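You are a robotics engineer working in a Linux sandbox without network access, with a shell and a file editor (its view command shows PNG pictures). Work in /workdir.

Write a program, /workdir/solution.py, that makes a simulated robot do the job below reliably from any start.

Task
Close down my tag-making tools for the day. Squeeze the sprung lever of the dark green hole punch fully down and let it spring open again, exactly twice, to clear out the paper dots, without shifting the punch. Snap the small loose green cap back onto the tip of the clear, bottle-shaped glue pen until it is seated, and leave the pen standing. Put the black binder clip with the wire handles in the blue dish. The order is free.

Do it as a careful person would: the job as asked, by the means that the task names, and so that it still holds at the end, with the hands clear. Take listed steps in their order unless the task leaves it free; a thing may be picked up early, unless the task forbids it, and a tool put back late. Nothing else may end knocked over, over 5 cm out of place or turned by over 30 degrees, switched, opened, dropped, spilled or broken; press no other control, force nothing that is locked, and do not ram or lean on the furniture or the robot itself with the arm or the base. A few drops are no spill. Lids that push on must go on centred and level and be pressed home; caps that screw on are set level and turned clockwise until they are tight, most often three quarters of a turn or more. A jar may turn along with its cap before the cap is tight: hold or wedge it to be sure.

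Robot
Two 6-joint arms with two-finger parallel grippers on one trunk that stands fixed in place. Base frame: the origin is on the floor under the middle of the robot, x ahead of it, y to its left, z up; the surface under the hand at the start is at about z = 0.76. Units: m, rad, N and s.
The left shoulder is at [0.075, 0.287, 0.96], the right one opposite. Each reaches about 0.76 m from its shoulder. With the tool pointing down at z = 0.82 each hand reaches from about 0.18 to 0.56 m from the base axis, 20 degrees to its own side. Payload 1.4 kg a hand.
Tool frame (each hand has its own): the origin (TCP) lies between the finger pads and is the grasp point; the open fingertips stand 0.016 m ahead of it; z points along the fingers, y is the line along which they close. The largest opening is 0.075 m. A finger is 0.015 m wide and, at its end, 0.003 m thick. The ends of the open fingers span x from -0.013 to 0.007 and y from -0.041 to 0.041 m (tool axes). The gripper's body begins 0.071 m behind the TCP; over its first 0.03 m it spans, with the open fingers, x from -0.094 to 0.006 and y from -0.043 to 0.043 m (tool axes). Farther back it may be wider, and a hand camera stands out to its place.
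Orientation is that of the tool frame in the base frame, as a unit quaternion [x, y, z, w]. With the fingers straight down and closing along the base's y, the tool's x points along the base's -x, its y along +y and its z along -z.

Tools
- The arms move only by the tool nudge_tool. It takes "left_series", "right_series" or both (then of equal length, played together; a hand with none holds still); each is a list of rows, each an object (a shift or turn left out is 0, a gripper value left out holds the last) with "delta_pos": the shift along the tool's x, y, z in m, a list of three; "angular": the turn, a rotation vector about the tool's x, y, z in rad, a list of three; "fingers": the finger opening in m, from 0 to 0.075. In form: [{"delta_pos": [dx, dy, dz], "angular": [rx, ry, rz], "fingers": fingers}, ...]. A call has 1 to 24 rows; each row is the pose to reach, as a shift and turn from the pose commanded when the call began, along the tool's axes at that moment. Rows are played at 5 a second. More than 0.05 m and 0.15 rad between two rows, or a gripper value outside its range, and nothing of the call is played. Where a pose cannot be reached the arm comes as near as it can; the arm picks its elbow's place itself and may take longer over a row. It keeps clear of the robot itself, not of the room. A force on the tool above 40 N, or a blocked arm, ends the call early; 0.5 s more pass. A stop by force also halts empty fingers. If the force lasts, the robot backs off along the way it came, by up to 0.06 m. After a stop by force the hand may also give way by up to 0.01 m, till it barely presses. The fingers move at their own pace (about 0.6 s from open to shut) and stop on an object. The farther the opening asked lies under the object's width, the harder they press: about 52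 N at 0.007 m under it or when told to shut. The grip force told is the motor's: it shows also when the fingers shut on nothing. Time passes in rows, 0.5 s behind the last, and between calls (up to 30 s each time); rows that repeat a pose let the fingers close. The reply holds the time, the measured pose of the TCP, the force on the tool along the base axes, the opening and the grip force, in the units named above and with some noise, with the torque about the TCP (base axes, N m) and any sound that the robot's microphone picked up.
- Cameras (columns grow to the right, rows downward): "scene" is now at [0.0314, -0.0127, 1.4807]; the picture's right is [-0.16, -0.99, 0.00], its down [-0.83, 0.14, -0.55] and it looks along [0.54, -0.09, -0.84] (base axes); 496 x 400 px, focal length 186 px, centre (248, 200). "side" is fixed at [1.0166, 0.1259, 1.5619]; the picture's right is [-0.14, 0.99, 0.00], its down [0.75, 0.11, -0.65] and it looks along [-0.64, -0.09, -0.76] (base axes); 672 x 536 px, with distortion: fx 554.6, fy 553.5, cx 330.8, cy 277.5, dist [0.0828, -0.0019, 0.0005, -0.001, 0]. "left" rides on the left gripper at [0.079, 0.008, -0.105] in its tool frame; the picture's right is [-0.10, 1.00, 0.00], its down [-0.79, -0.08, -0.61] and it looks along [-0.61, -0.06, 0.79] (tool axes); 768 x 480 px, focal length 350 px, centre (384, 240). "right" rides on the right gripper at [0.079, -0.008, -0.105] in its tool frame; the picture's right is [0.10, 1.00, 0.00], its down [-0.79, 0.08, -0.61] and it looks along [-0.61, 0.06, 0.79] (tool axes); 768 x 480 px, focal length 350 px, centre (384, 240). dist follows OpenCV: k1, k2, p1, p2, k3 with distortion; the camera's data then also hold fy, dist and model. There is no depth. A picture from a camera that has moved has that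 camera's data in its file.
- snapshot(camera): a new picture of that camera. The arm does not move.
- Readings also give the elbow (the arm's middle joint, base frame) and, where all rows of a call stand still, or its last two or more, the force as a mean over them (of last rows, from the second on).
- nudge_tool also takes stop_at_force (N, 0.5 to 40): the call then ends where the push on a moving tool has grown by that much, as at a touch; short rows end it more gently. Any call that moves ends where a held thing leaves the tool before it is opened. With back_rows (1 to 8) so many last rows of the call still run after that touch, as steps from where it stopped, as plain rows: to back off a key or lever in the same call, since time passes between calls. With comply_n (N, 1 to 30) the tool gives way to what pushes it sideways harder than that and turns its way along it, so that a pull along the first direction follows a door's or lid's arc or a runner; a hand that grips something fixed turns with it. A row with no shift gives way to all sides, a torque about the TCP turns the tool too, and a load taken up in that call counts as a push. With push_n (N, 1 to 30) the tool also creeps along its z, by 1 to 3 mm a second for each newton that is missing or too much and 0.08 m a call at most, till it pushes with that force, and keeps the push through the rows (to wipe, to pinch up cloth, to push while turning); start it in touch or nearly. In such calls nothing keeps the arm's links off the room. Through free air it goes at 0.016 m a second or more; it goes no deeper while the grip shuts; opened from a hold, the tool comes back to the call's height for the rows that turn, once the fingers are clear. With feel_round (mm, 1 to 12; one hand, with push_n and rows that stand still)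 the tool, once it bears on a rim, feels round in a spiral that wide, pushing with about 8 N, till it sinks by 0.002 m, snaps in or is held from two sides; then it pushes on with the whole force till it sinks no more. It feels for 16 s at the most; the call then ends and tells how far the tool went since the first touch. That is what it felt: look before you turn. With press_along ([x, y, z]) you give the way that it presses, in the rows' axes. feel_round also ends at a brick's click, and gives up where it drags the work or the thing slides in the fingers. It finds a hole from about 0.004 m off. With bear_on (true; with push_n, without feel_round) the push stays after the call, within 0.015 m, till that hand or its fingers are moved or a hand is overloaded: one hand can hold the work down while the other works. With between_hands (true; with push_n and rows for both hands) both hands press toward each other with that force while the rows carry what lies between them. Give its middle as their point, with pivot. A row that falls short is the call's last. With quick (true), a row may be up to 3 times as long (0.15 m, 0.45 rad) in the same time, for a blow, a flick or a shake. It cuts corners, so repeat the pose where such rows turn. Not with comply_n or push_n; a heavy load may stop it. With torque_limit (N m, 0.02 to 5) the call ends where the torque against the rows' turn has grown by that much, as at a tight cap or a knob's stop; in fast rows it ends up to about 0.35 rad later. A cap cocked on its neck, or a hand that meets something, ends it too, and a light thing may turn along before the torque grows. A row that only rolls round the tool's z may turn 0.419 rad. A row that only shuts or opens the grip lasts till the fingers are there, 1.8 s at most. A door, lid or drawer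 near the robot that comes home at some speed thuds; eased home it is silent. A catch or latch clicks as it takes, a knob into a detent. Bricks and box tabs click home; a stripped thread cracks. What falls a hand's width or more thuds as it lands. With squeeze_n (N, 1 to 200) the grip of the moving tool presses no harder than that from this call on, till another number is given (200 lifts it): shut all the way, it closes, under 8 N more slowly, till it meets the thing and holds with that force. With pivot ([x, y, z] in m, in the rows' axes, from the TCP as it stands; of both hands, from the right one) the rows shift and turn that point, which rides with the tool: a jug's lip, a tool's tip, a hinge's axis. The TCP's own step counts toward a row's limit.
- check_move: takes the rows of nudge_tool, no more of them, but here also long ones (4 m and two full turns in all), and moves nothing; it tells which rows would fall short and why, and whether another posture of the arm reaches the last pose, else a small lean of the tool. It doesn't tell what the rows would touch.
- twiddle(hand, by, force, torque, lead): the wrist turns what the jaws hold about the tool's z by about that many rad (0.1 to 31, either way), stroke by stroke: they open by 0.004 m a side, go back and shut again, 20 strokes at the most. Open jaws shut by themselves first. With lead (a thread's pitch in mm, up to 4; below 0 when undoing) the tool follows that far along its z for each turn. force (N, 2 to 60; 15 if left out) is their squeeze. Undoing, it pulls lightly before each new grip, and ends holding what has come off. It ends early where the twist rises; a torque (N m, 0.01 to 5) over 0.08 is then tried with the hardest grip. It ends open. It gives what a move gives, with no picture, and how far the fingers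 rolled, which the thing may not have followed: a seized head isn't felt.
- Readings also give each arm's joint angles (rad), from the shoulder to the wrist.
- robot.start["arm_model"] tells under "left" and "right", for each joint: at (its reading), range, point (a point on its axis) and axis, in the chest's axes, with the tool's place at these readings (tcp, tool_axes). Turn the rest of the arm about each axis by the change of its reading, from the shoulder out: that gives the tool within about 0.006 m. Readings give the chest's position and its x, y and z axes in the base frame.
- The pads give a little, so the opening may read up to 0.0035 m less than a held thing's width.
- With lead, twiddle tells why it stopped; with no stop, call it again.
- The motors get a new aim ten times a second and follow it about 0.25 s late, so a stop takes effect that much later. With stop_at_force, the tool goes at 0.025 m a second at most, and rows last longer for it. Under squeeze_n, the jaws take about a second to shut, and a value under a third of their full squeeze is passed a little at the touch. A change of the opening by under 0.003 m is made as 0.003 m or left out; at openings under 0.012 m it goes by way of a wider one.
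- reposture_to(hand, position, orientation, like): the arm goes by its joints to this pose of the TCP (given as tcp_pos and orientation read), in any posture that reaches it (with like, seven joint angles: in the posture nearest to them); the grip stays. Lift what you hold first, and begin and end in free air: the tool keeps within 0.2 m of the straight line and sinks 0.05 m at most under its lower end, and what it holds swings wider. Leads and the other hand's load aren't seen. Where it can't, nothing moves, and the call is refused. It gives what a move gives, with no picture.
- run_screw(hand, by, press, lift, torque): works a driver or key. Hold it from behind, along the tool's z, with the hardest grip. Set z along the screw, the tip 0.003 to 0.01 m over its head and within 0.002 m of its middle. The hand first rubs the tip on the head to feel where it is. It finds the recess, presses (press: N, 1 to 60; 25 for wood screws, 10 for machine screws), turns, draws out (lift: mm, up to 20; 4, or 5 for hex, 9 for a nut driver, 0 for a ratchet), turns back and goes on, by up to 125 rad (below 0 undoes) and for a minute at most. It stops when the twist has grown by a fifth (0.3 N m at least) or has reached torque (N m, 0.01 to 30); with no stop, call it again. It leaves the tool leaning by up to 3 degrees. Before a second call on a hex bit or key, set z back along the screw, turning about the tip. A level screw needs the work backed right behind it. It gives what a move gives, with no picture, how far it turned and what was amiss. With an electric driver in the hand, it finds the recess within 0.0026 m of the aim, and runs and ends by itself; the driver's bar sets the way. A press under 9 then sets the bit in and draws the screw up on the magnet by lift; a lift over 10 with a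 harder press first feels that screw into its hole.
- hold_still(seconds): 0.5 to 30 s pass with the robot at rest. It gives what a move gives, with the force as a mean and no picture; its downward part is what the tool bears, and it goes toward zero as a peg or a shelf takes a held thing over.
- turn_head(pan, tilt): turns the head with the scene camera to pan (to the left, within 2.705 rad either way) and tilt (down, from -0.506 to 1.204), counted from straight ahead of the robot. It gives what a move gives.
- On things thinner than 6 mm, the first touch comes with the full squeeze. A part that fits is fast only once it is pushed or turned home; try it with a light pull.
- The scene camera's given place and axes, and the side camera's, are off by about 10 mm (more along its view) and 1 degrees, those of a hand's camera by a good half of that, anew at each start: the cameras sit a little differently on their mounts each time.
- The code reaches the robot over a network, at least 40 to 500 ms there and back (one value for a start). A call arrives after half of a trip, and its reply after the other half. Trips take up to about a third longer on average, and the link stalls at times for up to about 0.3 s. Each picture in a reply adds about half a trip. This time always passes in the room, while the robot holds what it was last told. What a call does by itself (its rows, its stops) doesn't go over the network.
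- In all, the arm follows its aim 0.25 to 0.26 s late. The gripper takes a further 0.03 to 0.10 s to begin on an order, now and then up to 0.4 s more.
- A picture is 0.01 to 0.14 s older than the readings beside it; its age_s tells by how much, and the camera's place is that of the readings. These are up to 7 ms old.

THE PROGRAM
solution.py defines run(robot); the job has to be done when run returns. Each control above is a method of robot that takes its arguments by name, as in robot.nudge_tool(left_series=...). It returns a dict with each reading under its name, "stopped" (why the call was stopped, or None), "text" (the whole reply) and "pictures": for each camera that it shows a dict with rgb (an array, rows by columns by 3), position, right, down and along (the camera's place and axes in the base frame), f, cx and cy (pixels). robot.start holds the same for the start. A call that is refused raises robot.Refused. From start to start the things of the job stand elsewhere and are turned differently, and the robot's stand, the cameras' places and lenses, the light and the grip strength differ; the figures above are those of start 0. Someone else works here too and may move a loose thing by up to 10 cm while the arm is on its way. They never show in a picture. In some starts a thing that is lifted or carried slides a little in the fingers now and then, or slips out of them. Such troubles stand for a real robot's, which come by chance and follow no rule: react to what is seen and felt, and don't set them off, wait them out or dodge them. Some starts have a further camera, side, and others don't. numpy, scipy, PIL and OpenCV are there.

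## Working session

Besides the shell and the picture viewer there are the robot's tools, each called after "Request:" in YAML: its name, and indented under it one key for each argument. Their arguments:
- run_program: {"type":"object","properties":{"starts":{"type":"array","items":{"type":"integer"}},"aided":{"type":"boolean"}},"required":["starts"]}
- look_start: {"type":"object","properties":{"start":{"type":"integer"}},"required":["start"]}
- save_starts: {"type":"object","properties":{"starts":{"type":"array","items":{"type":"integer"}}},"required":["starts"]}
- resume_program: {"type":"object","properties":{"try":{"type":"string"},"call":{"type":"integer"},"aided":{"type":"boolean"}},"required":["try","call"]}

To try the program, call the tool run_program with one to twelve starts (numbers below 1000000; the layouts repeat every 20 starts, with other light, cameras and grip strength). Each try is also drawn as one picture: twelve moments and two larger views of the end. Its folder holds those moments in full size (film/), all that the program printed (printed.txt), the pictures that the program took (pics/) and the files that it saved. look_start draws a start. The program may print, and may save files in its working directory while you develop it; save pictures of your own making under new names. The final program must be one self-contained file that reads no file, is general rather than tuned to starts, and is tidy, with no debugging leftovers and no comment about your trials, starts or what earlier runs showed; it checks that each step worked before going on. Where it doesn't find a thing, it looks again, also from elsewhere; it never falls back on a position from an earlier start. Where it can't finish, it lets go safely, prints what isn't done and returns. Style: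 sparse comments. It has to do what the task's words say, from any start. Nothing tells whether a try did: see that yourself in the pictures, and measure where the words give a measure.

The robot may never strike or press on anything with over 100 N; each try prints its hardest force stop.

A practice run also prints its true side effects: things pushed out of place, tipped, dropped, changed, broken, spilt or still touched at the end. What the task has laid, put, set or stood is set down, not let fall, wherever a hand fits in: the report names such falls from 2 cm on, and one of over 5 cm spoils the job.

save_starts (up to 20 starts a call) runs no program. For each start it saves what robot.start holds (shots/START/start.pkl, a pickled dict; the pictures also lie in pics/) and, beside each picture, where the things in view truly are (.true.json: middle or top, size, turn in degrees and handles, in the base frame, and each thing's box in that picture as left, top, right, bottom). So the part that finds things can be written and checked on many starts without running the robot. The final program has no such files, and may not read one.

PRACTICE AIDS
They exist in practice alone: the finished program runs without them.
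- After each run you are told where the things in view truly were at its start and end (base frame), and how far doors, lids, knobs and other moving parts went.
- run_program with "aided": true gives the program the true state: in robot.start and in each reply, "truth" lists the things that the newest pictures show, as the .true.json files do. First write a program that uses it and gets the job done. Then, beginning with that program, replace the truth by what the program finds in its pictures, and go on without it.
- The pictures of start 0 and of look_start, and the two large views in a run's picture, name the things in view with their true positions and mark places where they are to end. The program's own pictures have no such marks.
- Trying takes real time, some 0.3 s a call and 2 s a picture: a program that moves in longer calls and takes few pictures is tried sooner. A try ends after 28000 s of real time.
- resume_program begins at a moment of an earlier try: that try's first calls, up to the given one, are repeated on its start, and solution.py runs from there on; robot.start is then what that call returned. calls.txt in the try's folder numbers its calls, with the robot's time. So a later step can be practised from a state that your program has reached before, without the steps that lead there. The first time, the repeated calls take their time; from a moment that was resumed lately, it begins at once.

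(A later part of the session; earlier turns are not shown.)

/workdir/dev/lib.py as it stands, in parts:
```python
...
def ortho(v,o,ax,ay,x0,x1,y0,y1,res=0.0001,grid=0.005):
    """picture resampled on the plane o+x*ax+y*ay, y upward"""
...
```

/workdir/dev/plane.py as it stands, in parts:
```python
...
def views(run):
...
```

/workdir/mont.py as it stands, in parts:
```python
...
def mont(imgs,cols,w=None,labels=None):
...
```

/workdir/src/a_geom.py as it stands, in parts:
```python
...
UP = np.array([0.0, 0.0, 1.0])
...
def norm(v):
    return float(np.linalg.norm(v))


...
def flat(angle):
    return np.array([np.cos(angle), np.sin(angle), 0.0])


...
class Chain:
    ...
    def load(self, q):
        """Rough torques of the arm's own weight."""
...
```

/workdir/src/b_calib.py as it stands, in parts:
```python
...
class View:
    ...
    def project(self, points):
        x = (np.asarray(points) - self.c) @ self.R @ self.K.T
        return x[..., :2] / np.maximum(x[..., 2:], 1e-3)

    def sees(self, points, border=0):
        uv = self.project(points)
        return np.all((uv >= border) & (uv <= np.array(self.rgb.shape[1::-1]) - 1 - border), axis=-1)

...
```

```bash
cd /workdir; cat src/a_geom.py src/b_calib.py
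```

```text
"""Punch twice, cap the glue pen and put the binder clip in the dish.

The arms are soft and their readings are off, so the hand cameras first calibrate them on the
grain of the table top. Things are then found by fitting their outlines in several pictures.
"""
import cv2
import numpy as np
from scipy import ndimage
from scipy.optimize import least_squares
from scipy.spatial.transform import Rotation

HANDS = ("left", "right")
TABLE = 0.76
UP = np.array([0.0, 0.0, 1.0])


class Trouble(Exception):
    """A step could not be done."""


# ---------------------------------------------------------------- geometry

def norm(v):
    return float(np.linalg.norm(v))


def turn(v):
    return Rotation.from_rotvec(v).as_matrix()


def turn_of(R):
    return Rotation.from_matrix(R).as_rotvec()


def wrap(a):
    return (a + np.pi) % (2 * np.pi) - np.pi


def flat(angle):
    return np.array([np.cos(angle), np.sin(angle), 0.0])


def spot(xy, height=0.0):
    return np.array([xy[0], xy[1], TABLE + height])


def attitude(heading, lean, roll=0.0):
    """Fingers down, leaning towards the heading, then rolled about themselves."""
    return turn(UP * heading) @ turn([0, -lean, 0]) @ np.diag([-1.0, 1, -1]) @ turn(UP * roll)


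def pose_gap(p, R, p0, R0):
    return np.r_[p - p0, turn_of(R @ R0.T)]


class Chain:
    """Kinematics of one arm."""

    def __init__(self, model, chest):
        self.used = [i for i, a in enumerate(model["axis"]) if norm(a) > 0.5]
        self.zero = np.array(model["at"])[self.used]
        self.limits = np.array(model["range"])[self.used]
        self.points = np.array(model["point"])[self.used] + chest
        axes = np.array(model["axis"])[self.used]
        self.axes = axes / np.linalg.norm(axes, axis=1, keepdims=True)
        self.tcp = np.array(model["tcp"]) + chest
        self.tool = Rotation.from_matrix(np.array(model["tool_axes"]).T).as_matrix()

    def frames(self, q):
        R, t = np.eye(3), np.zeros(3)
        points, axes = np.empty((6, 3)), np.empty((6, 3))
        for i, step in enumerate(turn(self.axes * (q - self.zero)[:, None])):
            points[i], axes[i] = R @ self.points[i] + t, R @ self.axes[i]
            R = R @ step
            t = points[i] - R @ self.points[i]
        return R @ self.tcp + t, R @ self.tool, points, axes

    def pose(self, q):
        return self.frames(q)[:2]

    def jacobian(self, q, offset=(0, 0, 0)):
        """Place of a point of the tool, the tool's axes and their Jacobian."""
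        p, R, points, axes = self.frames(q)
        p = p + R @ offset
        return p, R, np.vstack([np.cross(axes, p - points).T, axes.T])

    def solve(self, p, R, q, margin=0.0):
        """Joint angles nearest to q for a pose, and by how much they miss it."""
        weight = np.r_[1, 1, 1, 0.3, 0.3, 0.3]
        for _ in range(40):
            p0, R0, J = self.jacobian(q)
            gap, J = pose_gap(p, R, p0, R0) * weight, J * weight[:, None]
            if norm(gap) < 2e-5:
                break
            step = J.T @ np.linalg.solve(J @ J.T + 2e-5 * np.eye(6), gap)
            step *= min(1.0, 0.4 / np.abs(step).max())
            q, last = np.clip(q + step, self.limits[:, 0] + margin, self.limits[:, 1] - margin), q
            if norm(q - last) < 1e-5:
                break
        return q, norm(gap)

    def load(self, q):
        """Rough torques of the arm's own weight."""
        p, _, points, axes = self.frames(q)
        torque = np.zeros(6)
        for first, at, kilos in ((2, points[2], 1.2), (3, points[3], 0.8), (5, 0.75 * points[5] + 0.25 * p, 1.1)):
            torque[:first] += np.sum(axes * np.cross(at - points, -9.81 * kilos * UP), axis=1)[:first]
        return torque


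# ---------------------------------------------------------------- cameras and calibration

FINGERTIP = np.array([0.0069, 0.0015, 0.0149])
GIVE = np.array([0, 0.00075, 0.0015, 0.005, 0.005, 0])
GRID = np.array([[0, 0.001, 0.1], [0.001, 0, -0.5], [0, 0, 1]])
GRID_SIZE = (1050, 750)


def colours(rgb, hint=None):
    """Redness, blueness and brightness on a log scale, counted from the table's, and the table's own."""
    f = np.log(rgb.astype(np.float32) + 6)
    c = np.dstack([f[..., 0] - f[..., 1], f[..., 2] - f[..., 1], f[..., 1]])
    s = cv2.resize(c, None, fx=0.125, fy=0.125, interpolation=cv2.INTER_AREA).reshape(-1, 3)
    s = s[s[:, 2] > np.percentile(s[:, 2], 45)]
    if hint is None:
        counts, edges, _ = np.histogram2d(s[:, 0], s[:, 1], 100, [[-0.5, 0.5]] * 2)
        counts = ndimage.gaussian_filter(counts, 1.5)
        peaks = np.argwhere((counts == ndimage.maximum_filter(counts, 7)) & (counts > 0.2 * counts.max()))
        hint = edges[peaks[np.argmax(peaks[:, 1] - peaks[:, 0])]] + 0.005
    table = np.r_[hint[:2], np.median(s[:, 2])]
    for _ in range(2):
        alike = s[np.abs(s[:, :2] - table[:2]).max(axis=1) < 0.035]
        if len(alike) > 60:
            table = np.median(alike, axis=0)
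    return c - table.astype(np.float32), table


class View:
    """One picture and the place that it was taken from."""

    def __init__(self, picture, hand=None, hint=None):
        self.hand = hand
        self.rgb = np.ascontiguousarray(picture["rgb"])
        self.c = np.array(picture["position"], float)
        self.R = Rotation.from_matrix(np.c_[picture["right"], picture["down"], picture["along"]]).as_matrix()
        self.K = np.array([[picture["f"], 0, picture["cx"] - 0.5],
                           [0, picture.get("fy", picture["f"]), picture["cy"] - 0.5], [0, 0, 1]])
        self.colour, self.white = colours(self.rgb, hint)
        self.links = 0

    def project(self, points):
        x = (np.asarray(points) - self.c) @ self.R @ self.K.T
        return x[..., :2] / np.maximum(x[..., 2:], 1e-3)

    def sees(self, points, border=0):
        uv = self.project(points)
        return np.all((uv >= border) & (uv <= np.array(self.rgb.shape[1::-1]) - 1 - border), axis=-1)

    def rays(self, uv):
        uv = np.asarray(uv, float)
        return np.concatenate([uv, np.ones_like(uv[..., :1])], axis=-1) @ np.linalg.inv(self.K).T @ self.R.T

    def lift(self, uv, height=0.0):
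        """Where pixels lie on a level plane."""
        d = self.rays(uv)
        return self.c + d * (TABLE + height - self.c[2]) / np.minimum(d[..., 2:], -1e-3)

    def bare(self):
        c = cv2.GaussianBlur(self.colour, (0, 0), 1.5)
        return (np.abs(c[..., 0]) < 0.05) & (np.abs(c[..., 1]) < 0.065) & (c[..., 2] > -0.5)

    def flatten(self):
        """The table's grain as seen from straight above."""
        c = self.c
        self.H = self.K @ self.R.T @ np.array([[1, 0, -c[0]], [0, 1, -c[1]], [0, 0, TABLE - c[2]]]) @ GRID
        rows, cols = np.mgrid[:self.rgb.shape[0], :self.rgb.shape[1]]
        d = self.rays(np.dstack([cols, rows])[::4, ::4])
        drop = -d[..., 2] / np.linalg.norm(d, axis=-1)
        near = (drop > 0.3) & (c[2] - TABLE < 0.55 * drop)
        near = cv2.resize(near.astype(np.uint8), self.rgb.shape[1::-1], interpolation=cv2.INTER_NEAREST)
        bare = cv2.erode(self.bare().astype(np.uint8) & near, np.ones((7, 7), np.uint8), borderValue=0)
        back = cv2.WARP_INVERSE_MAP
        mask = cv2.warpPerspective(bare, self.H, GRID_SIZE, flags=back | cv2.INTER_NEAREST)
        ahead = self.H[2, 0] * np.arange(GRID_SIZE[0]) + self.H[2, 1] * np.arange(GRID_SIZE[1])[:, None] + self.H[2, 2]
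        mask[ahead < 0.02] = 0
        grey = np.log(cv2.cvtColor(self.rgb.astype(np.float32), cv2.COLOR_RGB2GRAY) + 6)
        grey = cv2.GaussianBlur(grey, (0, 0), float(np.clip(0.14 / (c[2] - TABLE), 0.5, 1.2)))
        grey = cv2.warpPerspective(grey, self.H, GRID_SIZE, flags=back | cv2.INTER_LINEAR)
        m = mask.astype(np.float32)
        grain = (grey - cv2.blur(grey * m, (15, 15)) / (cv2.blur(m, (15, 15)) + 1e-4)) * m
        grain = cv2.GaussianBlur(grain, (0, 0), 0.7)
        grain /= np.sqrt(cv2.blur(grain * grain, (21, 21)) + 2e-6)
        self.grain = np.clip(grain * 40, -120, 120).astype(np.int8)
        self.core = cv2.erode(mask, np.ones((25, 25), np.uint8), borderValue=0)[::10, ::10] > 0

    def match(self, other, reach, half=16):
        """Pixel pairs that show the same bit of table, each with its weight."""
        cells = np.argwhere(self.core & other.core) * 10
        edge = half + reach + 1
        cells = cells[(cells.min(axis=1) >= edge) & np.all(cells < np.array(GRID_SIZE[::-1]) - edge, axis=1)]
        cells = cells[np.random.default_rng(0).permutation(len(cells))[:48]]
        found = []
        for y, x in cells:
            patch = self.grain[y - half:y + half + 1, x - half:x + half + 1].astype(np.float32)
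            area = other.grain[y - edge + 1:y + edge, x - edge + 1:x + edge].astype(np.float32)
            score = cv2.matchTemplate(area, patch, cv2.TM_CCORR) / (patch.size * 1600)
            _, best, _, (j, i) = cv2.minMaxLoc(score)
            if best < 0.3 or min(i, j) == 0 or max(i, j) == 2 * reach:
                continue
            w = score[i - 1:i + 2, j - 1:j + 2]
            mixed = (w[0, 2] + w[2, 0] - w[2, 2] - w[0, 0]) / 4
            bend = np.array([[2 * best - w[1, 2] - w[1, 0], mixed], [mixed, 2 * best - w[2, 1] - w[0, 1]]])
            if np.linalg.det(bend) < 1e-4:
                continue
            shift = np.linalg.solve(bend, [(w[1, 2] - w[1, 0]) / 2, (w[2, 1] - w[0, 1]) / 2])
            if np.abs(shift).max() < 1.5:
                weight = np.linalg.cholesky(bend * 25 / max(1 - best, 0.25)).T[:, ::-1] * 1000
                found.append((x, y, x + j - reach + shift[0], y + i - reach + shift[1], *weight.ravel()))
        if len(found) < 8:
            return None
        found = np.array(found)
        _, good = cv2.findHomography(found[:, :2], found[:, 2:4], cv2.RANSAC, 1.5)
        if good is None or good.sum() < max(8, 0.3 * len(found)):
            return None
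        found = found[good[:, 0] > 0]
        return (cv2.perspectiveTransform(found[None, :, :2].copy(), self.H)[0],
                cv2.perspectiveTransform(found[None, :, 2:4].copy(), other.H)[0], found[:, 4:].reshape(-1, 2, 2))

    def ground(self, uv):
        """Table points under pixels, and how they move with the camera."""
        d = self.rays(uv)
        arm = d * (TABLE - self.c[2]) / d[:, 2:]
        slide = np.zeros((len(uv), 2, 3))
        slide[:, 0, 0] = slide[:, 1, 1] = 1
        slide[:, :, 2] = -d[:, :2] / d[:, 2:]
        return (self.c + arm)[:, :2], np.concatenate([slide, np.cross(arm[:, None], slide)], axis=2)


def find_tips(grey, guesses):
    """The pixels of the two fingertips in a picture where only the fingers are dark."""
    tips = []
    for u, v in np.round(guesses).astype(int):
        box = grey[v - 45:v + 60, u - 50:u + 50].astype(np.float32)
        dark = np.percentile(box, 5)
        labels, _ = ndimage.label(ndimage.binary_opening(box < 0.6 * dark + 0.4 * np.percentile(box, 80)))
        sizes = np.bincount(labels[-1], minlength=2)
        rows, cols = np.nonzero(labels == 1 + np.argmax(sizes[1:]))
        if len(rows) < 300 or rows.min() < 6:
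            return None
        top = rows.min()
        mid = int(cols[rows <= top + 2].mean())
        if not 12 <= mid < box.shape[1] - 12:
            return None
        tip = box[top - 4:top + 6, mid - 10:mid + 11]
        light = np.median(tip[:2])
        cover = np.clip((light - tip) / (light - np.percentile(tip[-3:], 15)), -0.1, 1)
        cover[~ndimage.binary_dilation(cover > 0.4, iterations=2)] = 0
        area = np.cumsum(cover.sum(axis=1))
        if not 25 < area[-1] < 85:
            return None
        depth = np.interp(20, np.maximum.accumulate(area), np.arange(10) + 0.5)
        share = np.clip(depth + 0.5 - np.arange(10), 0, 1)[:, None] * cover
        tips.append((u - 60 + mid + share.sum(axis=0) @ np.arange(21) / share.sum(), v - 49 + top + depth - 3))
    return np.array(tips)


class Body:
    """What is known of one arm's errors: joint zeros, the camera's mount, the shift and tilt of its foot."""

    SPREAD = np.r_[0.02, 0.006, 0.008, [0.035] * 3, [0.005] * 3, [0.006] * 3, [0.004] * 3, [0.015] * 2]

    def __init__(self, start, hand):
        self.chain = Chain(start["arm_model"][hand], np.array(start["chest position"]))
        view = View(start["pictures"][hand])
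        R = Rotation.from_quat(start[hand + "_orientation"]).as_matrix()
        self.lens, self.facing, self.K = R.T @ (view.c - start[hand + "_tcp_pos"]), R.T @ view.R, view.K
        self.errors = np.zeros(17)
        self.tips = None

    def bend(self, q):
        return self.errors[:6] + GIVE * self.chain.load(q)

    def tool(self, q, offset=(0, 0, 0)):
        p, R, J = self.chain.jacobian(q + self.bend(q), offset)
        foot, tilt = self.chain.points[0], turn(np.r_[self.errors[15:], 0])
        return foot + self.errors[12:15] + tilt @ (p - foot), tilt @ R, np.vstack([tilt @ J[:3], tilt @ J[3:]])

    def joints(self, p, R, q, margin=0.0):
        """The readings at which the tool truly has this pose, and by how much they miss it."""
        foot, tilt = self.chain.points[0], turn(np.r_[self.errors[15:], 0])
        true, miss = self.chain.solve(foot + tilt.T @ (p - foot - self.errors[12:15]), tilt.T @ R, q, margin)
        q = true - self.bend(true)
        limits = self.chain.limits
        return q, max(miss, np.max(limits[:, 0] + margin - q), np.max(q - limits[:, 1] + margin))

    def mount(self):
        return self.lens + self.errors[6:9], turn(self.errors[9:12]) @ self.facing

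    def camera(self, q):
        lens, facing = self.mount()
        c, R, J = self.tool(q, lens)
        slopes = np.zeros((6, 17))
        slopes[:, :6], slopes[:3, 6:9], slopes[3:, 9:12], slopes[:3, 12:15] = J, R, R, np.eye(3)
        slopes[:3, 15:], slopes[3:5, 15:] = np.cross(np.eye(3)[:2], c - self.chain.points[0]).T, np.eye(2)
        return c, R @ facing, slopes

    def tip_pixels(self, width, errors=None):
        e = self.errors if errors is None else errors
        points = np.array([(FINGERTIP + [0, width / 2, 0]) * [1, side, 1] for side in (-1, 1)])
        x = (points - self.lens - e[6:9]) @ turn(e[9:12]) @ self.facing @ self.K.T
        return x[:, :2] / x[:, 2:]


class Survey:
    """Ties all hand pictures together by the table's grain, and so learns the arms' errors."""

    def __init__(self, start):
        self.bodies = {hand: Body(start, hand) for hand in HANDS}
        self.views, self.pairs = [], []

    def add(self, picture, hand, q):
        whites = [v.white for v in self.views if v.hand == hand and v.links]
        body, view = self.bodies[hand], View(picture, hand, np.median(whites, axis=0) if whites else None)
        R = view.R @ body.facing.T
        view.q = body.chain.solve(view.c - R @ body.lens, R, q)[0]
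        view.c, view.R, _ = body.camera(view.q)
        settled = sum(v.hand == hand and v.links > 0 for v in self.views) >= 4
        self.views.append(view)
        if not settled and self.link(view, 50):
            self.adjust(6)
        if self.link(view, 22):
            self.adjust(3)
        return view

    def link(self, view, reach, count=4):
        view.flatten()
        others = [v for v in self.views if v is not view and (v.core & view.core).sum() > 40]
        others.sort(key=lambda v: -(v.core & view.core).sum() * (1.5 if v.hand != view.hand else 1))
        pairs = []
        for other in others[:count + 2]:
            found = view.match(other, reach) if len(pairs) < count else None
            if found:
                pairs.append((view, other, *found))
        if pairs:
            self.pairs = [p for p in self.pairs if p[0] is not view] + pairs
            for v in self.views:
                v.links = sum(v is p[0] or v is p[1] for p in self.pairs)
        return bool(pairs)

    def polish(self):
        """Matches everything anew, now that the pictures lie flat."""
        for view in self.views:
            view.flatten()
        for view in self.views:
            self.link(view, 22)
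        self.adjust(5)

    def measure_tips(self, hand, width):
        body = self.bodies[hand]
        greys = [cv2.cvtColor(v.rgb, cv2.COLOR_RGB2GRAY) for v in self.views if v.hand == hand]
        for share in (50, 75, 100):
            tips = find_tips(np.percentile(greys, share, axis=0), body.tip_pixels(width, 0 * body.errors))
            if tips is not None:
                body.tips = (tips, width)
                return

    def adjust(self, rounds):
        slot = {id(v): 34 + 6 * i + np.arange(6) for i, v in enumerate(self.views)}
        own = {hand: 17 * i + np.arange(17) for i, hand in enumerate(HANDS)}
        size = 34 + 6 * len(self.views)

        def add(columns, J, gap):
            A[np.ix_(columns, columns)] += J.T @ J
            b[columns] -= J.T @ gap

        for n in range(rounds):
            A, b = np.zeros((size, size)), np.zeros(size)
            for hand, body in self.bodies.items():
                add(own[hand], np.diag(1 / body.SPREAD), body.errors / body.SPREAD)
                if body.tips:
                    seen, width = body.tips
                    now = body.tip_pixels(width)
                    J = np.array([body.tip_pixels(width, body.errors + 1e-5 * e) - now for e in np.eye(17)]) / 1e-5
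                    add(own[hand], J.reshape(17, 4).T / 0.4, (now - seen).ravel() / 0.4)
            for v in self.views:
                c, R, slopes = self.bodies[v.hand].camera(v.q)
                play = slopes[:, :6] @ slopes[:, :6].T * 0.0015 ** 2 + np.diag(np.repeat([0.0003, 0.0007], 3) ** 2)
                W = np.linalg.inv(np.linalg.cholesky(play))
                add(np.r_[own[v.hand], slot[id(v)]], W @ np.c_[-slopes, np.eye(6)], W @ pose_gap(v.c, v.R, c, R))
            for one, two, uv1, uv2, W in self.pairs:
                (x1, J1), (x2, J2) = one.ground(uv1), two.ground(uv2)
                J, gap = np.concatenate([J1, -J2], axis=2), x1 - x2
                J[:, :, [2, 8]] -= gap[..., None] / (one.c[2] + two.c[2] - 2 * TABLE)
                J, gap = W @ J, (W @ gap[..., None])[..., 0]
                trust = 1 / np.sqrt(1 + np.sum(gap ** 2, axis=1) / (4 if n >= rounds // 2 else 400))
                add(np.r_[slot[id(one)], slot[id(two)]], (J * trust[:, None, None]).reshape(-1, 12),
                    (gap * trust[:, None]).ravel())
            step = np.linalg.solve(A, b)
            for hand, body in self.bodies.items():
                body.errors = body.errors + step[own[hand]]
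            for v in self.views:
                d = step[slot[id(v)]]
                v.c, v.R = v.c + d[:3], turn(d[3:]) @ v.R
```

```bash
cd /workdir; cat src/d_arm.py dev/exp5.py dev/rec.py dev/lib.py build.sh
```

```text
# ---------------------------------------------------------------- motion

GAINS = np.array([80.0, 77.0, 80.0, 19.5, 10.0, 10.0])
LAG = np.array([0.004, 0.011, 0.006, 0.003, 0.004, 0.004])
OPEN = 0.075


class Arm:
    """Moves one arm by true poses."""

    def __init__(self, rig, hand):
        self.rig, self.hand = rig, hand
        self.body = rig.survey.bodies[hand]
        self.chain = self.body.chain
        self.foot = self.chain.points[0]
        self.aim = self.q()

    def read(self, name):
        return self.rig.state[f"{self.hand}_{name}"]

    def q(self):
        rough = np.array(self.read("joint angles"))[self.chain.used]
        R = Rotation.from_quat(self.read("orientation")).as_matrix()
        return self.chain.solve(np.array(self.read("tcp_pos")), R, rough, -0.1)[0]

    def pose(self, point=(0, 0, 0)):
        return self.body.tool(self.q(), point)[:2]

    def heading(self, p):
        return np.arctan2(p[1] - self.foot[1], p[0] - self.foot[0])

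    def distance(self, p):
        return norm(p[:2] - self.foot[:2])

    def reaches(self, p, R, margin=0.06):
        return self.body.joints(p, R, self.chain.zero, margin)[1] < 5e-4

    def play(self, aims, fingers=None, **options):
        """Plays a list of joint aims as rows."""
        for first in range(0, len(aims), 24):
            p0, R0 = self.chain.pose(self.aim)
            rows = []
            for q in aims[first:first + 24]:
                p, R = self.chain.pose(q)
                rows.append({"delta_pos": (R0.T @ (p - p0)).tolist(), "angular": turn_of(R0.T @ R).tolist()})
                if fingers is not None:
                    rows[-1]["fingers"] = float(fingers)
            reply = self.rig.call("nudge_tool", **{self.hand + "_series": rows}, **options)
            self.aim = q
            if reply["stopped"] or "out of reach" in reply["text"]:
                self.aim = self.q()
                return reply["stopped"] or "out of reach"
        return None

    def glide(self, goals, pace=0.035, hold=1, **options):
        """Goes through joint aims, in rows no longer than the pace."""
        aims, low, high = [self.aim], self.chain.limits[:, 0] + 0.01, self.chain.limits[:, 1] - 0.01
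        for goal in goals:
            start, goal = aims[-1], np.clip(goal, low, high)
            gap = pose_gap(*self.chain.pose(goal), *self.chain.pose(start))
            count = int(np.ceil(max(norm(gap[:3]) / pace, norm(gap[3:]) / 0.11, np.abs(goal - start).max() / 0.16, 1)))
            aims += [start + (goal - start) * (i + 1) / count for i in range(count)]
        return self.play(aims[1:] + [aims[-1]] * hold, **options)

    def line(self, p, R, q):
        """Joint angles along the straight line from the pose at q."""
        p0, R0, _ = self.body.tool(q)
        swing = turn_of(R @ R0.T)
        count = int(np.ceil(max(norm(p - p0) / 0.032, norm(swing) / 0.1, 1)))
        path = []
        for t in np.arange(1, count + 1) / count:
            q = self.body.joints(p0 + t * (p - p0), turn(t * swing) @ R0, q, 0.02)[0]
            path.append(q)
        return path

    def move(self, *poses, **options):
        path = [self.q()]
        for p, R in poses:
            path += self.line(p, R, path[-1])
        aims = [q + LAG * np.clip((q - before) / 0.006, -1, 1) for before, q in zip(path, path[1:])]
        stopped = self.glide(aims, **options)
        q = self.q()
        if not stopped and np.abs((self.aim - q) / LAG).max() > 8:
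            self.aim = q
        return stopped

    def fingers(self, width, **options):
        self.play([self.aim] * 3, fingers=width, **options)
        return self.read("width")

    def settle(self, p, R, point=(0, 0, 0), within=0.0006, tries=10):
        """Brings a point of the tool to p in spite of the joints' friction."""
        for n in range(tries + 1):
            q = self.q()
            now, R0, J = self.body.tool(q, point)
            gap = pose_gap(p, R, now, R0)
            if n == tries or (norm(gap[:3]) < within * (1 + n / tries) and norm(gap[3:]) < 0.025):
                return gap[:3]
            weight = 1 / np.repeat([0.0003, 0.02], 3)
            A = J * weight[:, None]
            step = np.linalg.solve(A.T @ A + np.diag(1 / np.array([10, 10, 2, 10, 10, 5]) ** 2 * 1e6), A.T @ (gap * weight))
            lead = self.aim - q
            moving = np.abs(step) * np.linalg.norm(J[:3], axis=0) > 0.00025
            ahead = np.where(lead * np.sign(step) > 0.5 * LAG, lead, 0.7 * LAG * np.sign(step))
            self.glide([np.where(moving, q + step + ahead, q + 0.7 * lead)])

    def bearing(self, q, force, point):
        """The aim at which the arm, standing at q, presses a point of the tool down with this force."""
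        return q - force * self.body.tool(q, point)[2][2] / GAINS


class Rig:
    """The robot, its two arms and all that its cameras have seen."""

    def __init__(self, robot):
        self.robot, self.state = robot, robot.start
        self.survey = Survey(robot.start)
        self.arms = {hand: Arm(self, hand) for hand in HANDS}
        self.heard = ""

    def call(self, name, **arguments):
        reply = getattr(self.robot, name)(**arguments)
        if "left_tcp_pos" in reply:
            self.state = reply
        return reply

    def look(self, arm):
        picture = self.call("snapshot", camera=arm.hand)["pictures"][arm.hand]
        view = self.survey.add(picture, arm.hand, arm.q())
        view.width = arm.read("width")
        return view


def run(robot):
    rig=Rig(robot)
    for h in HANDS: rig.survey.bodies[h].errors=np.array(ERR[h])
    A,O=rig.arms['left'],rig.arms['right']
    snap=lambda *c:[rig.call('snapshot',camera=x.hand) for x in c]
    def watch(a,c,az,el,dist):
        R=attitude(az,np.pi/2-el-0.4);d=flat(az)*np.cos(el)-UP*np.sin(el)
        a.move((c-d*dist-R@[0.079,0,-0.105],R))
    cap=np.array([0.4851,-0.0210,0.76]);pen=np.array([0.3845,-0.0674,0.76])
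    O.move(([0.25,-0.3,0.98],attitude(0,0.3)))
    lean=0.45;R=attitude(A.heading(cap),lean)
    tip=np.array([0.003,0,0.0158])
    g=cap+UP*0.0042-R@tip
    A.move((g+UP*0.13,R),fingers=0.035);A.move((g+UP*0.03,R));note(A.settle(g+UP*0.03,R)*1000)
    O.move(([0.42,-0.2,0.93],attitude(1.2,0.6)));watch(O,cap+UP*0.02,1.25,0.42,0.25)
    A.move((g+UP*0.003,R),pace=0.01);note(A.settle(g,R)*1000);snap(A,O)
    note(A.fingers(0.0),A.read('grasp_force'));snap(A,O)
    p,R1=A.pose();rel=R1.T@(cap-p);note('rel',rel)
    A.move((g+UP*0.03,R));snap(A,O)
    O.move(([0.36,-0.24,0.93],attitude(1.0,0.6)))
    A.move((g+UP*0.13,R))
    R=turn(UP*(A.heading(pen)-A.heading(cap)))@R1
    t=pen+UP*0.117
    A.move((t-R@rel+UP*0.006,R));note(A.settle(t,R,rel)*1000)
    watch(O,pen+UP*0.10,0.85,0.3,0.24);snap(A,O)
    for z in(0.111,0.106,0.103):
        note(z,A.settle(pen+UP*z,R,rel,tries=3)*1000,A.read('force'))
    snap(A,O)
    q0=A.body.joints(pen+UP*0.101-R@rel,R,A.q())[0]
    lead=np.array([0,LAG[1],0,0,0,0])
    for F in(2,4,6,8,10,13,16,19,22,25,28,20,12,5,0):
        A.glide([A.bearing(q0,F,rel)+lead])
        note(F,((A.pose(rel)[0]-pen)*1000).round(1),A.read('force'),A.read('width'),((A.q()-q0)*1000).round(1))
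        if F in(10,28): snap(A,O)
    A.fingers(0.035);snap(A,O)
    p,R=A.pose();A.move((p+UP*0.04,R));snap(A,O)


# ---- development wrapper
import pickle as _pk, time as _time, traceback as _tb
np.set_printoptions(precision=4, suppress=True, linewidth=200)
_LOG = []
def note(*a):
    with open('notes.txt', 'a') as f: print(f'[{len(_LOG)-1}]', *a, file=f)
def extra(r): return [x for x in r['text'].split('\n') if not x.startswith(('t:', 'left_', 'right_', 'chest', 'head', 'left joints', 'right joints', 'taken'))]
class _Rec:
    def __init__(s, r): s.r = r; s.start = r.start; s.Refused = r.Refused; _LOG.append(('start', {}, r.start))
    def __getattr__(s, n):
        def f(**kw):
            r = getattr(s.r, n)(**kw); _LOG.append((n, kw, r))
            if extra(r): note('REPLY', extra(r))
            return r
        return f
_run = run
def run(robot):
    try: _run(_Rec(robot))
    except Exception: note(_tb.format_exc()); print('CRASH', _tb.format_exc()[-300:])
    finally: _pk.dump(_LOG, open('log.pkl', 'wb'))
import sys,glob,pickle,time,os
sys.path.insert(0,'/workdir');os.chdir('/workdir')
exec(compile(''.join(open(f).read() for f in sorted(glob.glob('src/*.py'))),'all.py','exec'))
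from mont import mont
np.set_printoptions(precision=3,suppress=True,linewidth=200)
def pics(run):
    L=pickle.load(open(f'runs/{run}/log.pkl','rb'));last=None;out=[]
    for i,l in enumerate(L):
        n,kw,r=l[:3]
        if 'left_tcp_pos' in r: last=r
        if n=='snapshot' and kw['camera'] in HANDS:
            h=kw['camera'];out.append((r['pictures'][h],h,np.array(last[h+'_joint angles'])[[0,1,3,4,5,6]],last,i))
    return L,out
def ortho(v,o,ax,ay,x0,x1,y0,y1,res=0.0001,grid=0.005):
    """picture resampled on the plane o+x*ax+y*ay, y upward"""
    xs=np.arange(x0,x1,res);ys=np.arange(y1,y0,-res)
    P=np.array(o)+xs[None,:,None]*ax+ys[:,None,None]*ay
    uv=v.project(P).astype(np.float32)
    im=cv2.remap(v.rgb[...,::-1].copy(),uv[...,0],uv[...,1],cv2.INTER_CUBIC)
    im=(255*(im/255.)**0.7).astype(np.uint8);ov=im.copy()
    for x in np.arange(np.ceil(x0/grid),x1/grid): cv2.line(ov,(int((x*grid-x0)/res),0),(int((x*grid-x0)/res),len(ys)),(0,0,255) if x==0 else (255,255,0),1)
    for y in np.arange(np.ceil(y0/grid),y1/grid): cv2.line(ov,(0,int((y1-y*grid)/res)),(len(xs),int((y1-y*grid)/res)),(0,0,255) if y==0 else (255,255,0),1)
    return cv2.addWeighted(im,0.6,ov,0.4,0)
def tri(vs,uvs):
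    A=np.zeros((3,3));b=np.zeros(3)
    for v,uv in zip(vs,uvs):
        d=v.rays(uv);d/=norm(d);M=np.eye(3)-np.outer(d,d);A+=M;b+=M@v.c
    return np.linalg.solve(A,b)
#!/bin/bash
cd /workdir; cat src/*.py "$@" > solution.py; python3 -m py_compile solution.py
```

View /workdir/v/a.png

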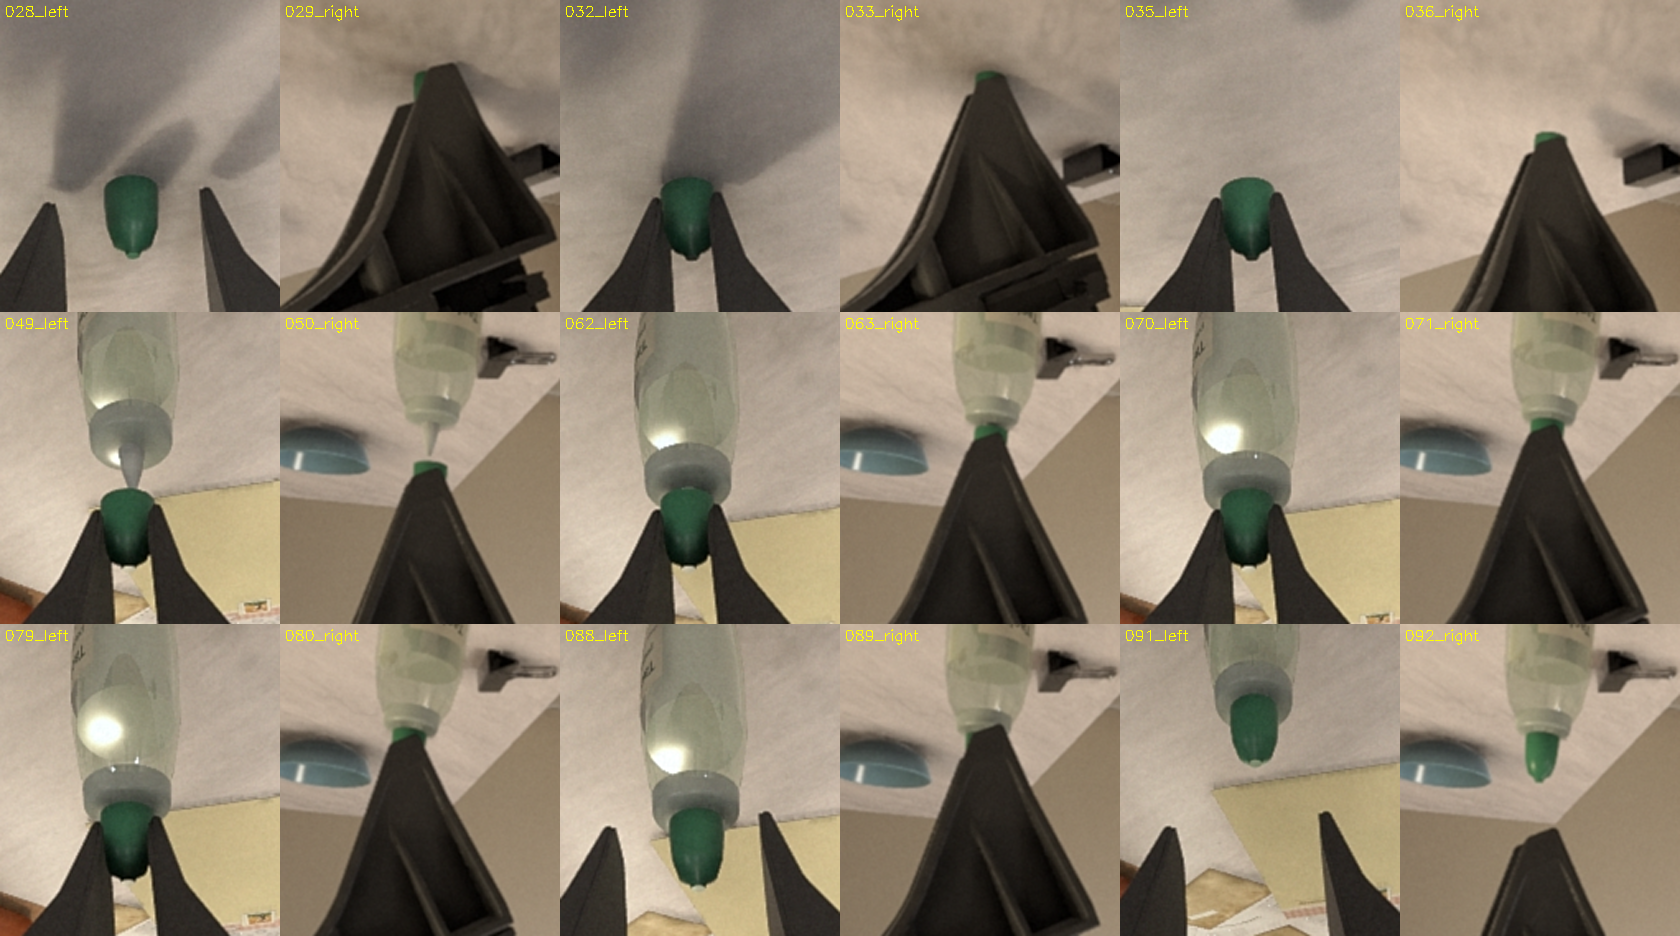

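```bash
cd /workdir; ls runs/007_start0 runs/007_start0/pics start0/pics; cat sheet.py mont.py crop.py; cat start0/pics/000_scene.true.json 2>/dev/null | head -80; cat shots/0/pics/*scene*.true.json | head -100
```

```text
runs/007_start0:
calls.txt
film
film.png
log.pkl
notes.txt
pics
printed.txt
solution.py

runs/007_start0/pics:
000_left.json
000_left.png
000_right.json
000_right.png
000_scene.json
000_scene.png
000_side.json
000_side.png
028_left.json
028_left.png
029_right.json
029_right.png
032_left.json
032_left.png
033_right.json
033_right.png
035_left.json
035_left.png
036_right.json
036_right.png
049_left.json
049_left.png
050_right.json
050_right.png
062_left.json
062_left.png
063_right.json
063_right.png
070_left.json
070_left.png
071_right.json
071_right.png
079_left.json
079_left.png
080_right.json
080_right.png
088_left.json
088_left.png
089_right.json
089_right.png
091_left.json
091_left.png
092_right.json
092_right.png

start0/pics:
000_left.json
000_left.png
000_right.json
000_right.png
000_scene.json
000_scene.png
000_side.json
000_side.png
import glob,cv2,sys
from mont import mont
run=sys.argv[1];y0,y1,x0,x1,cols,w=map(int,sys.argv[2].split(','))
fs=[f for f in sorted(glob.glob(f'runs/{run}/pics/*.png')) if '000_' not in f]
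if len(sys.argv)>3: fs=eval('fs['+sys.argv[3]+']')
cv2.imwrite('v/a.png',mont([cv2.imread(f)[y0:y1,x0:x1] for f in fs],cols,w,[f.split('/')[-1][:-4] for f in fs]))
import sys,cv2,numpy as np
def mont(imgs,cols,w=None,labels=None):
    out=[]
    for i,im in enumerate(imgs):
        if isinstance(im,str): im=cv2.imread(im)
        if w: im=cv2.resize(im,(w,int(im.shape[0]*w/im.shape[1])),interpolation=cv2.INTER_AREA if w<im.shape[1] else cv2.INTER_CUBIC)
        im=im.copy()
        if labels: cv2.putText(im,str(labels[i]),(4,16),0,0.5,(0,255,255),1)
        out.append(im)
    H=max(i.shape[0] for i in out);W=max(i.shape[1] for i in out)
    rows=(len(out)+cols-1)//cols
    M=np.zeros((rows*H,cols*W,3),np.uint8)
    for i,im in enumerate(out):
        M[i//cols*H:i//cols*H+im.shape[0],i%cols*W:i%cols*W+im.shape[1]]=im
    return M
if __name__=='__main__':
    fs=sys.argv[4:]
    cv2.imwrite(sys.argv[1],mont(fs,int(sys.argv[2]),int(sys.argv[3]),[f.replace('pics/','')[-28:] for f in fs]))
import sys,cv2,numpy as np
from mont import mont
# crop.py out cols  file:x:y:half ...
out=[]
S=int(sys.argv[3])
for a in sys.argv[4:]:
    f,x,y,h=a.split(':');x,y,h=int(x),int(y),int(h)
    im=cv2.copyMakeBorder(cv2.imread(f),300,300,300,300,cv2.BORDER_CONSTANT)
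    out.append(cv2.resize(im[y+300-h:y+300+h,x+300-h:x+300+h],(S,S),interpolation=cv2.INTER_CUBIC))
cv2.imwrite(sys.argv[1],mont(out,int(sys.argv[2])))
{"time_s": 0.0, "things": [{"name": "punch lever", "centre": [0.333, -0.191, 0.81], "moves": "turns", "axis": [0.71, 0.71, 0.0], "pivot": [0.296, -0.155, 0.794], "now": -0.0, "shut_open": [0.0, 22.0], "box": [268, 212, 287, 237]}, {"name": "glue pen", "centre": [0.382, -0.062, 0.817], "size": [0.036, 0.029, 0.114], "yaw": -58.0, "tilt": 0, "foot_top_z": [0.76, 0.873], "box": [241, 208, 249, 224]}, {"name": "binder clip", "centre": [0.433, 0.09, 0.768], "size": [0.032, 0.053, 0.017], "yaw": 45.0, "tilt": 0, "foot_top_z": [0.76, 0.777]}, {"name": "blue sorting dish", "centre": [0.722, 0.173, 0.776], "size": [0.112, 0.109, 0.033], "yaw": -109.0, "tilt": 0, "foot_top_z": [0.76, 0.793]}, {"name": "one-hole punch", "centre": [0.322, -0.18, 0.78], "size": [0.05, 0.1, 0.04], "yaw": -135.0, "tilt": 0, "foot_top_z": [0.76, 0.8], "box": [264, 221, 287, 243]}, {"name": "cap of the glue pen", "centre": [0.481, -0.014, 0.769], "size": [0.014, 0.014, 0.019], "yaw": -135.0, "tilt": 0, "foot_top_z": [0.76, 0.779]}, {"name": "stapler arm", "centre": [0.461, -0.359, 0.774], "moves": "turns", "axis": [0.0, 0.0, -1.0], "pivot": [0.393, -0.343, 0.774], "now": -0.0, "shut_open": [0.0, 7.0], "box": [305, 186, 312, 211]}, {"name": "staple magazine", "centre": [0.444, -0.373, 0.774], "moves": "turns", "axis": [0.0, 0.0, -1.0], "pivot": [0.393, -0.343, 0.774], "now": -0.0, "shut_open": [0.0, 4.0], "box": [307, 188, 315, 211]}, {"name": "rose-gold stapler", "centre": [0.437, -0.382, 0.774], "size": [0.14, 0.028, 0.029], "yaw": -32.0, "tilt": 90, "foot_top_z": [0.76, 0.788], "box": [307, 187, 321, 214]}, {"name": "cream hang card with a checked header",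 "centre": [0.582, -0.235, 0.762], "size": [0.125, 0.209, 0.0], "yaw": -130.0, "tilt": 0, "foot_top_z": [0.761, 0.762], "box": [257, 168, 293, 201]}, {"name": "brown kraft card", "centre": [0.475, -0.388, 0.76], "size": [0.105, 0.172, 0.0], "yaw": -101.0, "tilt": 0, "foot_top_z": [0.76, 0.76], "box": [299, 180, 326, 210]}, {"name": "plain white card", "centre": [0.608, -0.244, 0.76], "size": [0.124, 0.122, 0.0], "yaw": -142.0, "tilt": 0, "foot_top_z": [0.76, 0.761]}, {"name": "aged tan card", "centre": [0.547, -0.356, 0.761], "size": [0.067, 0.108, 0.0], "yaw": -180.0, "tilt": 1, "foot_top_z": [0.76, 0.763], "box": [291, 176, 313, 189]}, {"name": "strip of tape backing", "centre": [0.555, -0.381, 0.762], "corners": [[0.552, -0.396, 0.762], [0.564, -0.368, 0.763], [0.557, -0.366, 0.763], [0.546, -0.392, 0.762]], "top_z": 0.763, "own_corners": [[0.557, -0.366, 0.763], [0.546, -0.392, 0.762], [0.552, -0.396, 0.762], [0.564, -0.368, 0.763]], "lies_open": 1.0}, {"name": "blue side tab of the game carton", "centre": [0.662, -0.139, 0.772], "moves": "turns", "axis": [0.53, 0.77, 0.34], "pivot": [0.673, -0.151, 0.771], "now": -0.0, "shut_open": [-5.0, 150.0], "box": [247, 165, 257, 172]}, {"name": "windmill postage stamp", "centre": [0.658, -0.266, 0.762], "size": [0.03, 0.03, 0.0], "yaw": -131.0, "tilt": 0, "foot_top_z": [0.762, 0.762]}]}
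```

```bash
cd /workdir/dev; export OMP_NUM_THREADS=1 OPENBLAS_NUM_THREADS=1; cat > t7.py <<'E'
from lib import *
S=pickle.load(open('runs/003_start0/S2.pkl','rb'))
print(len(S.views))
c=np.array([0.326,-0.186,0.78])
ims=[];lab=[]
for i,v in enumerate(S.views):
    if v.sees(c,60) and norm(v.c-c)<0.36:
        u,w=v.project(c).astype(int);h=int(350*0.075/norm(v.c-c))
        im=cv2.copyMakeBorder(v.rgb[...,::-1],300,300,300,300,cv2.BORDER_CONSTANT)[w+300-h:w+300+h,u+300-h:u+300+h]
        ims.append(im[::-1,::-1]);lab.append(f'{i} {v.hand} {norm(v.c-c):.2f} L{v.links}')
print(len(ims))
cv2.imwrite('v/a.png',mont(ims[:24],6,280,lab))
E
python3 t7.py
```

```text
76
16
```

View /workdir/v/a.png

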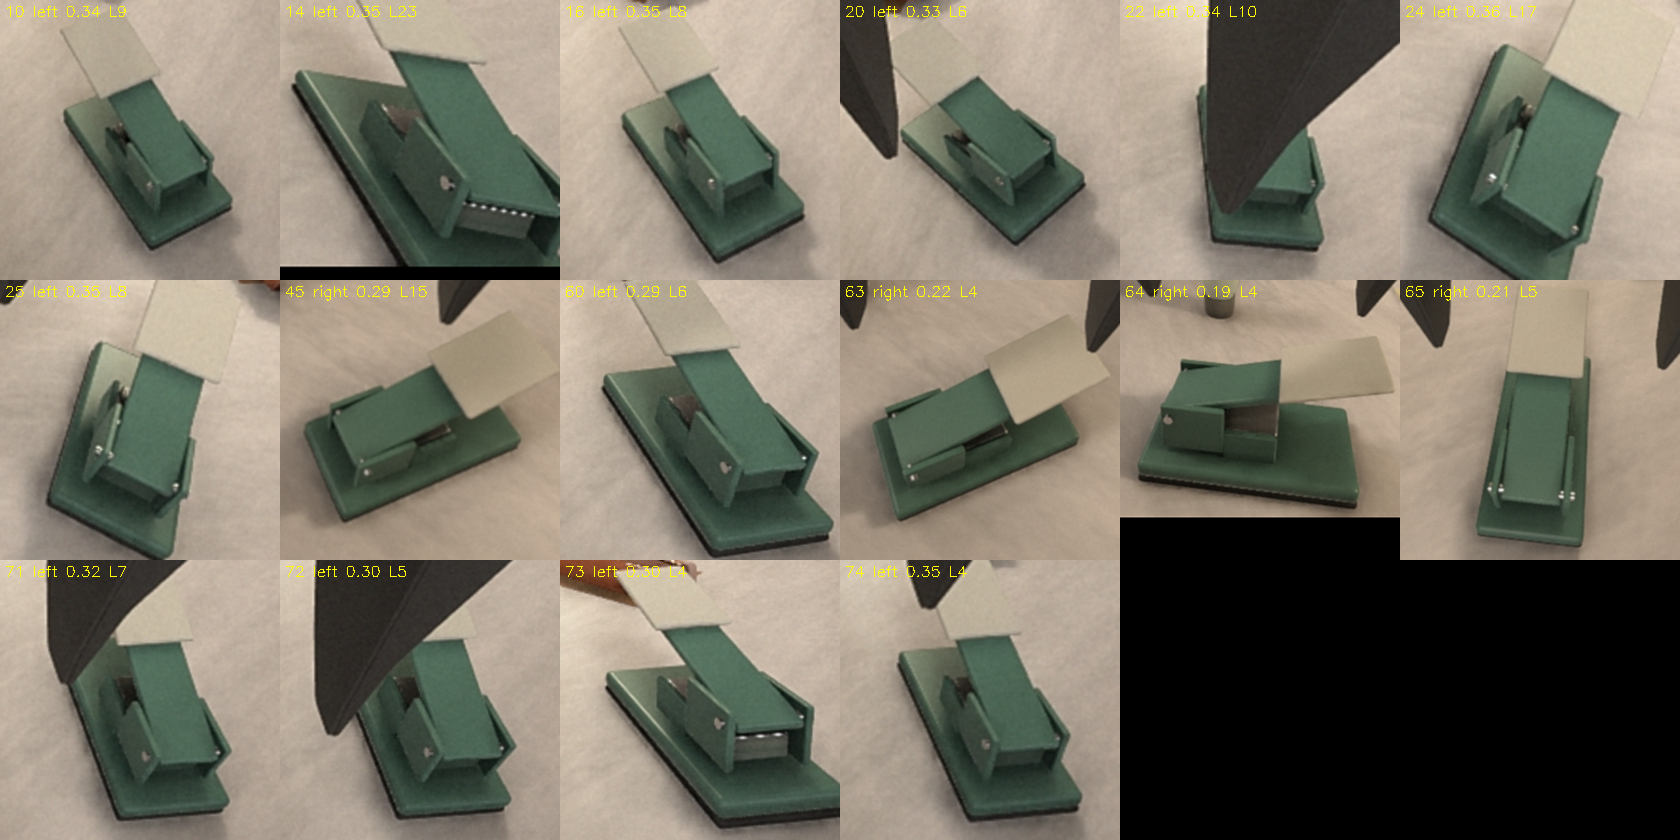

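```bash
cd /workdir/dev; export OMP_NUM_THREADS=1 OPENBLAS_NUM_THREADS=1; cat > t8.py <<'E'
from lib import *
S=pickle.load(open('runs/003_start0/S2.pkl','rb'))
o=np.array([0.3235,-0.186,0.76]);a=flat(-np.pi/4);b=flat(np.pi/4)
ims=[]
for i in(63,60,65):
    ims.append(ortho(S.views[i],o+UP*0.013,a,b,-0.07,0.09,-0.04,0.04,0.0002,0.01))
ims.append(ortho(S.views[64],o-b*0.025,a,UP,-0.07,0.09,-0.01,0.07,0.0002,0.01))
ims.append(ortho(S.views[64],o-b*0.017,a,UP,-0.07,0.09,-0.01,0.07,0.0002,0.01))
ims.append(ortho(S.views[73],o+b*0.017,a,UP,-0.07,0.09,-0.01,0.07,0.0002,0.01))
cv2.imwrite('v/a.png',mont(ims,2))
E
python3 t8.py
```

```text
(no output)
```

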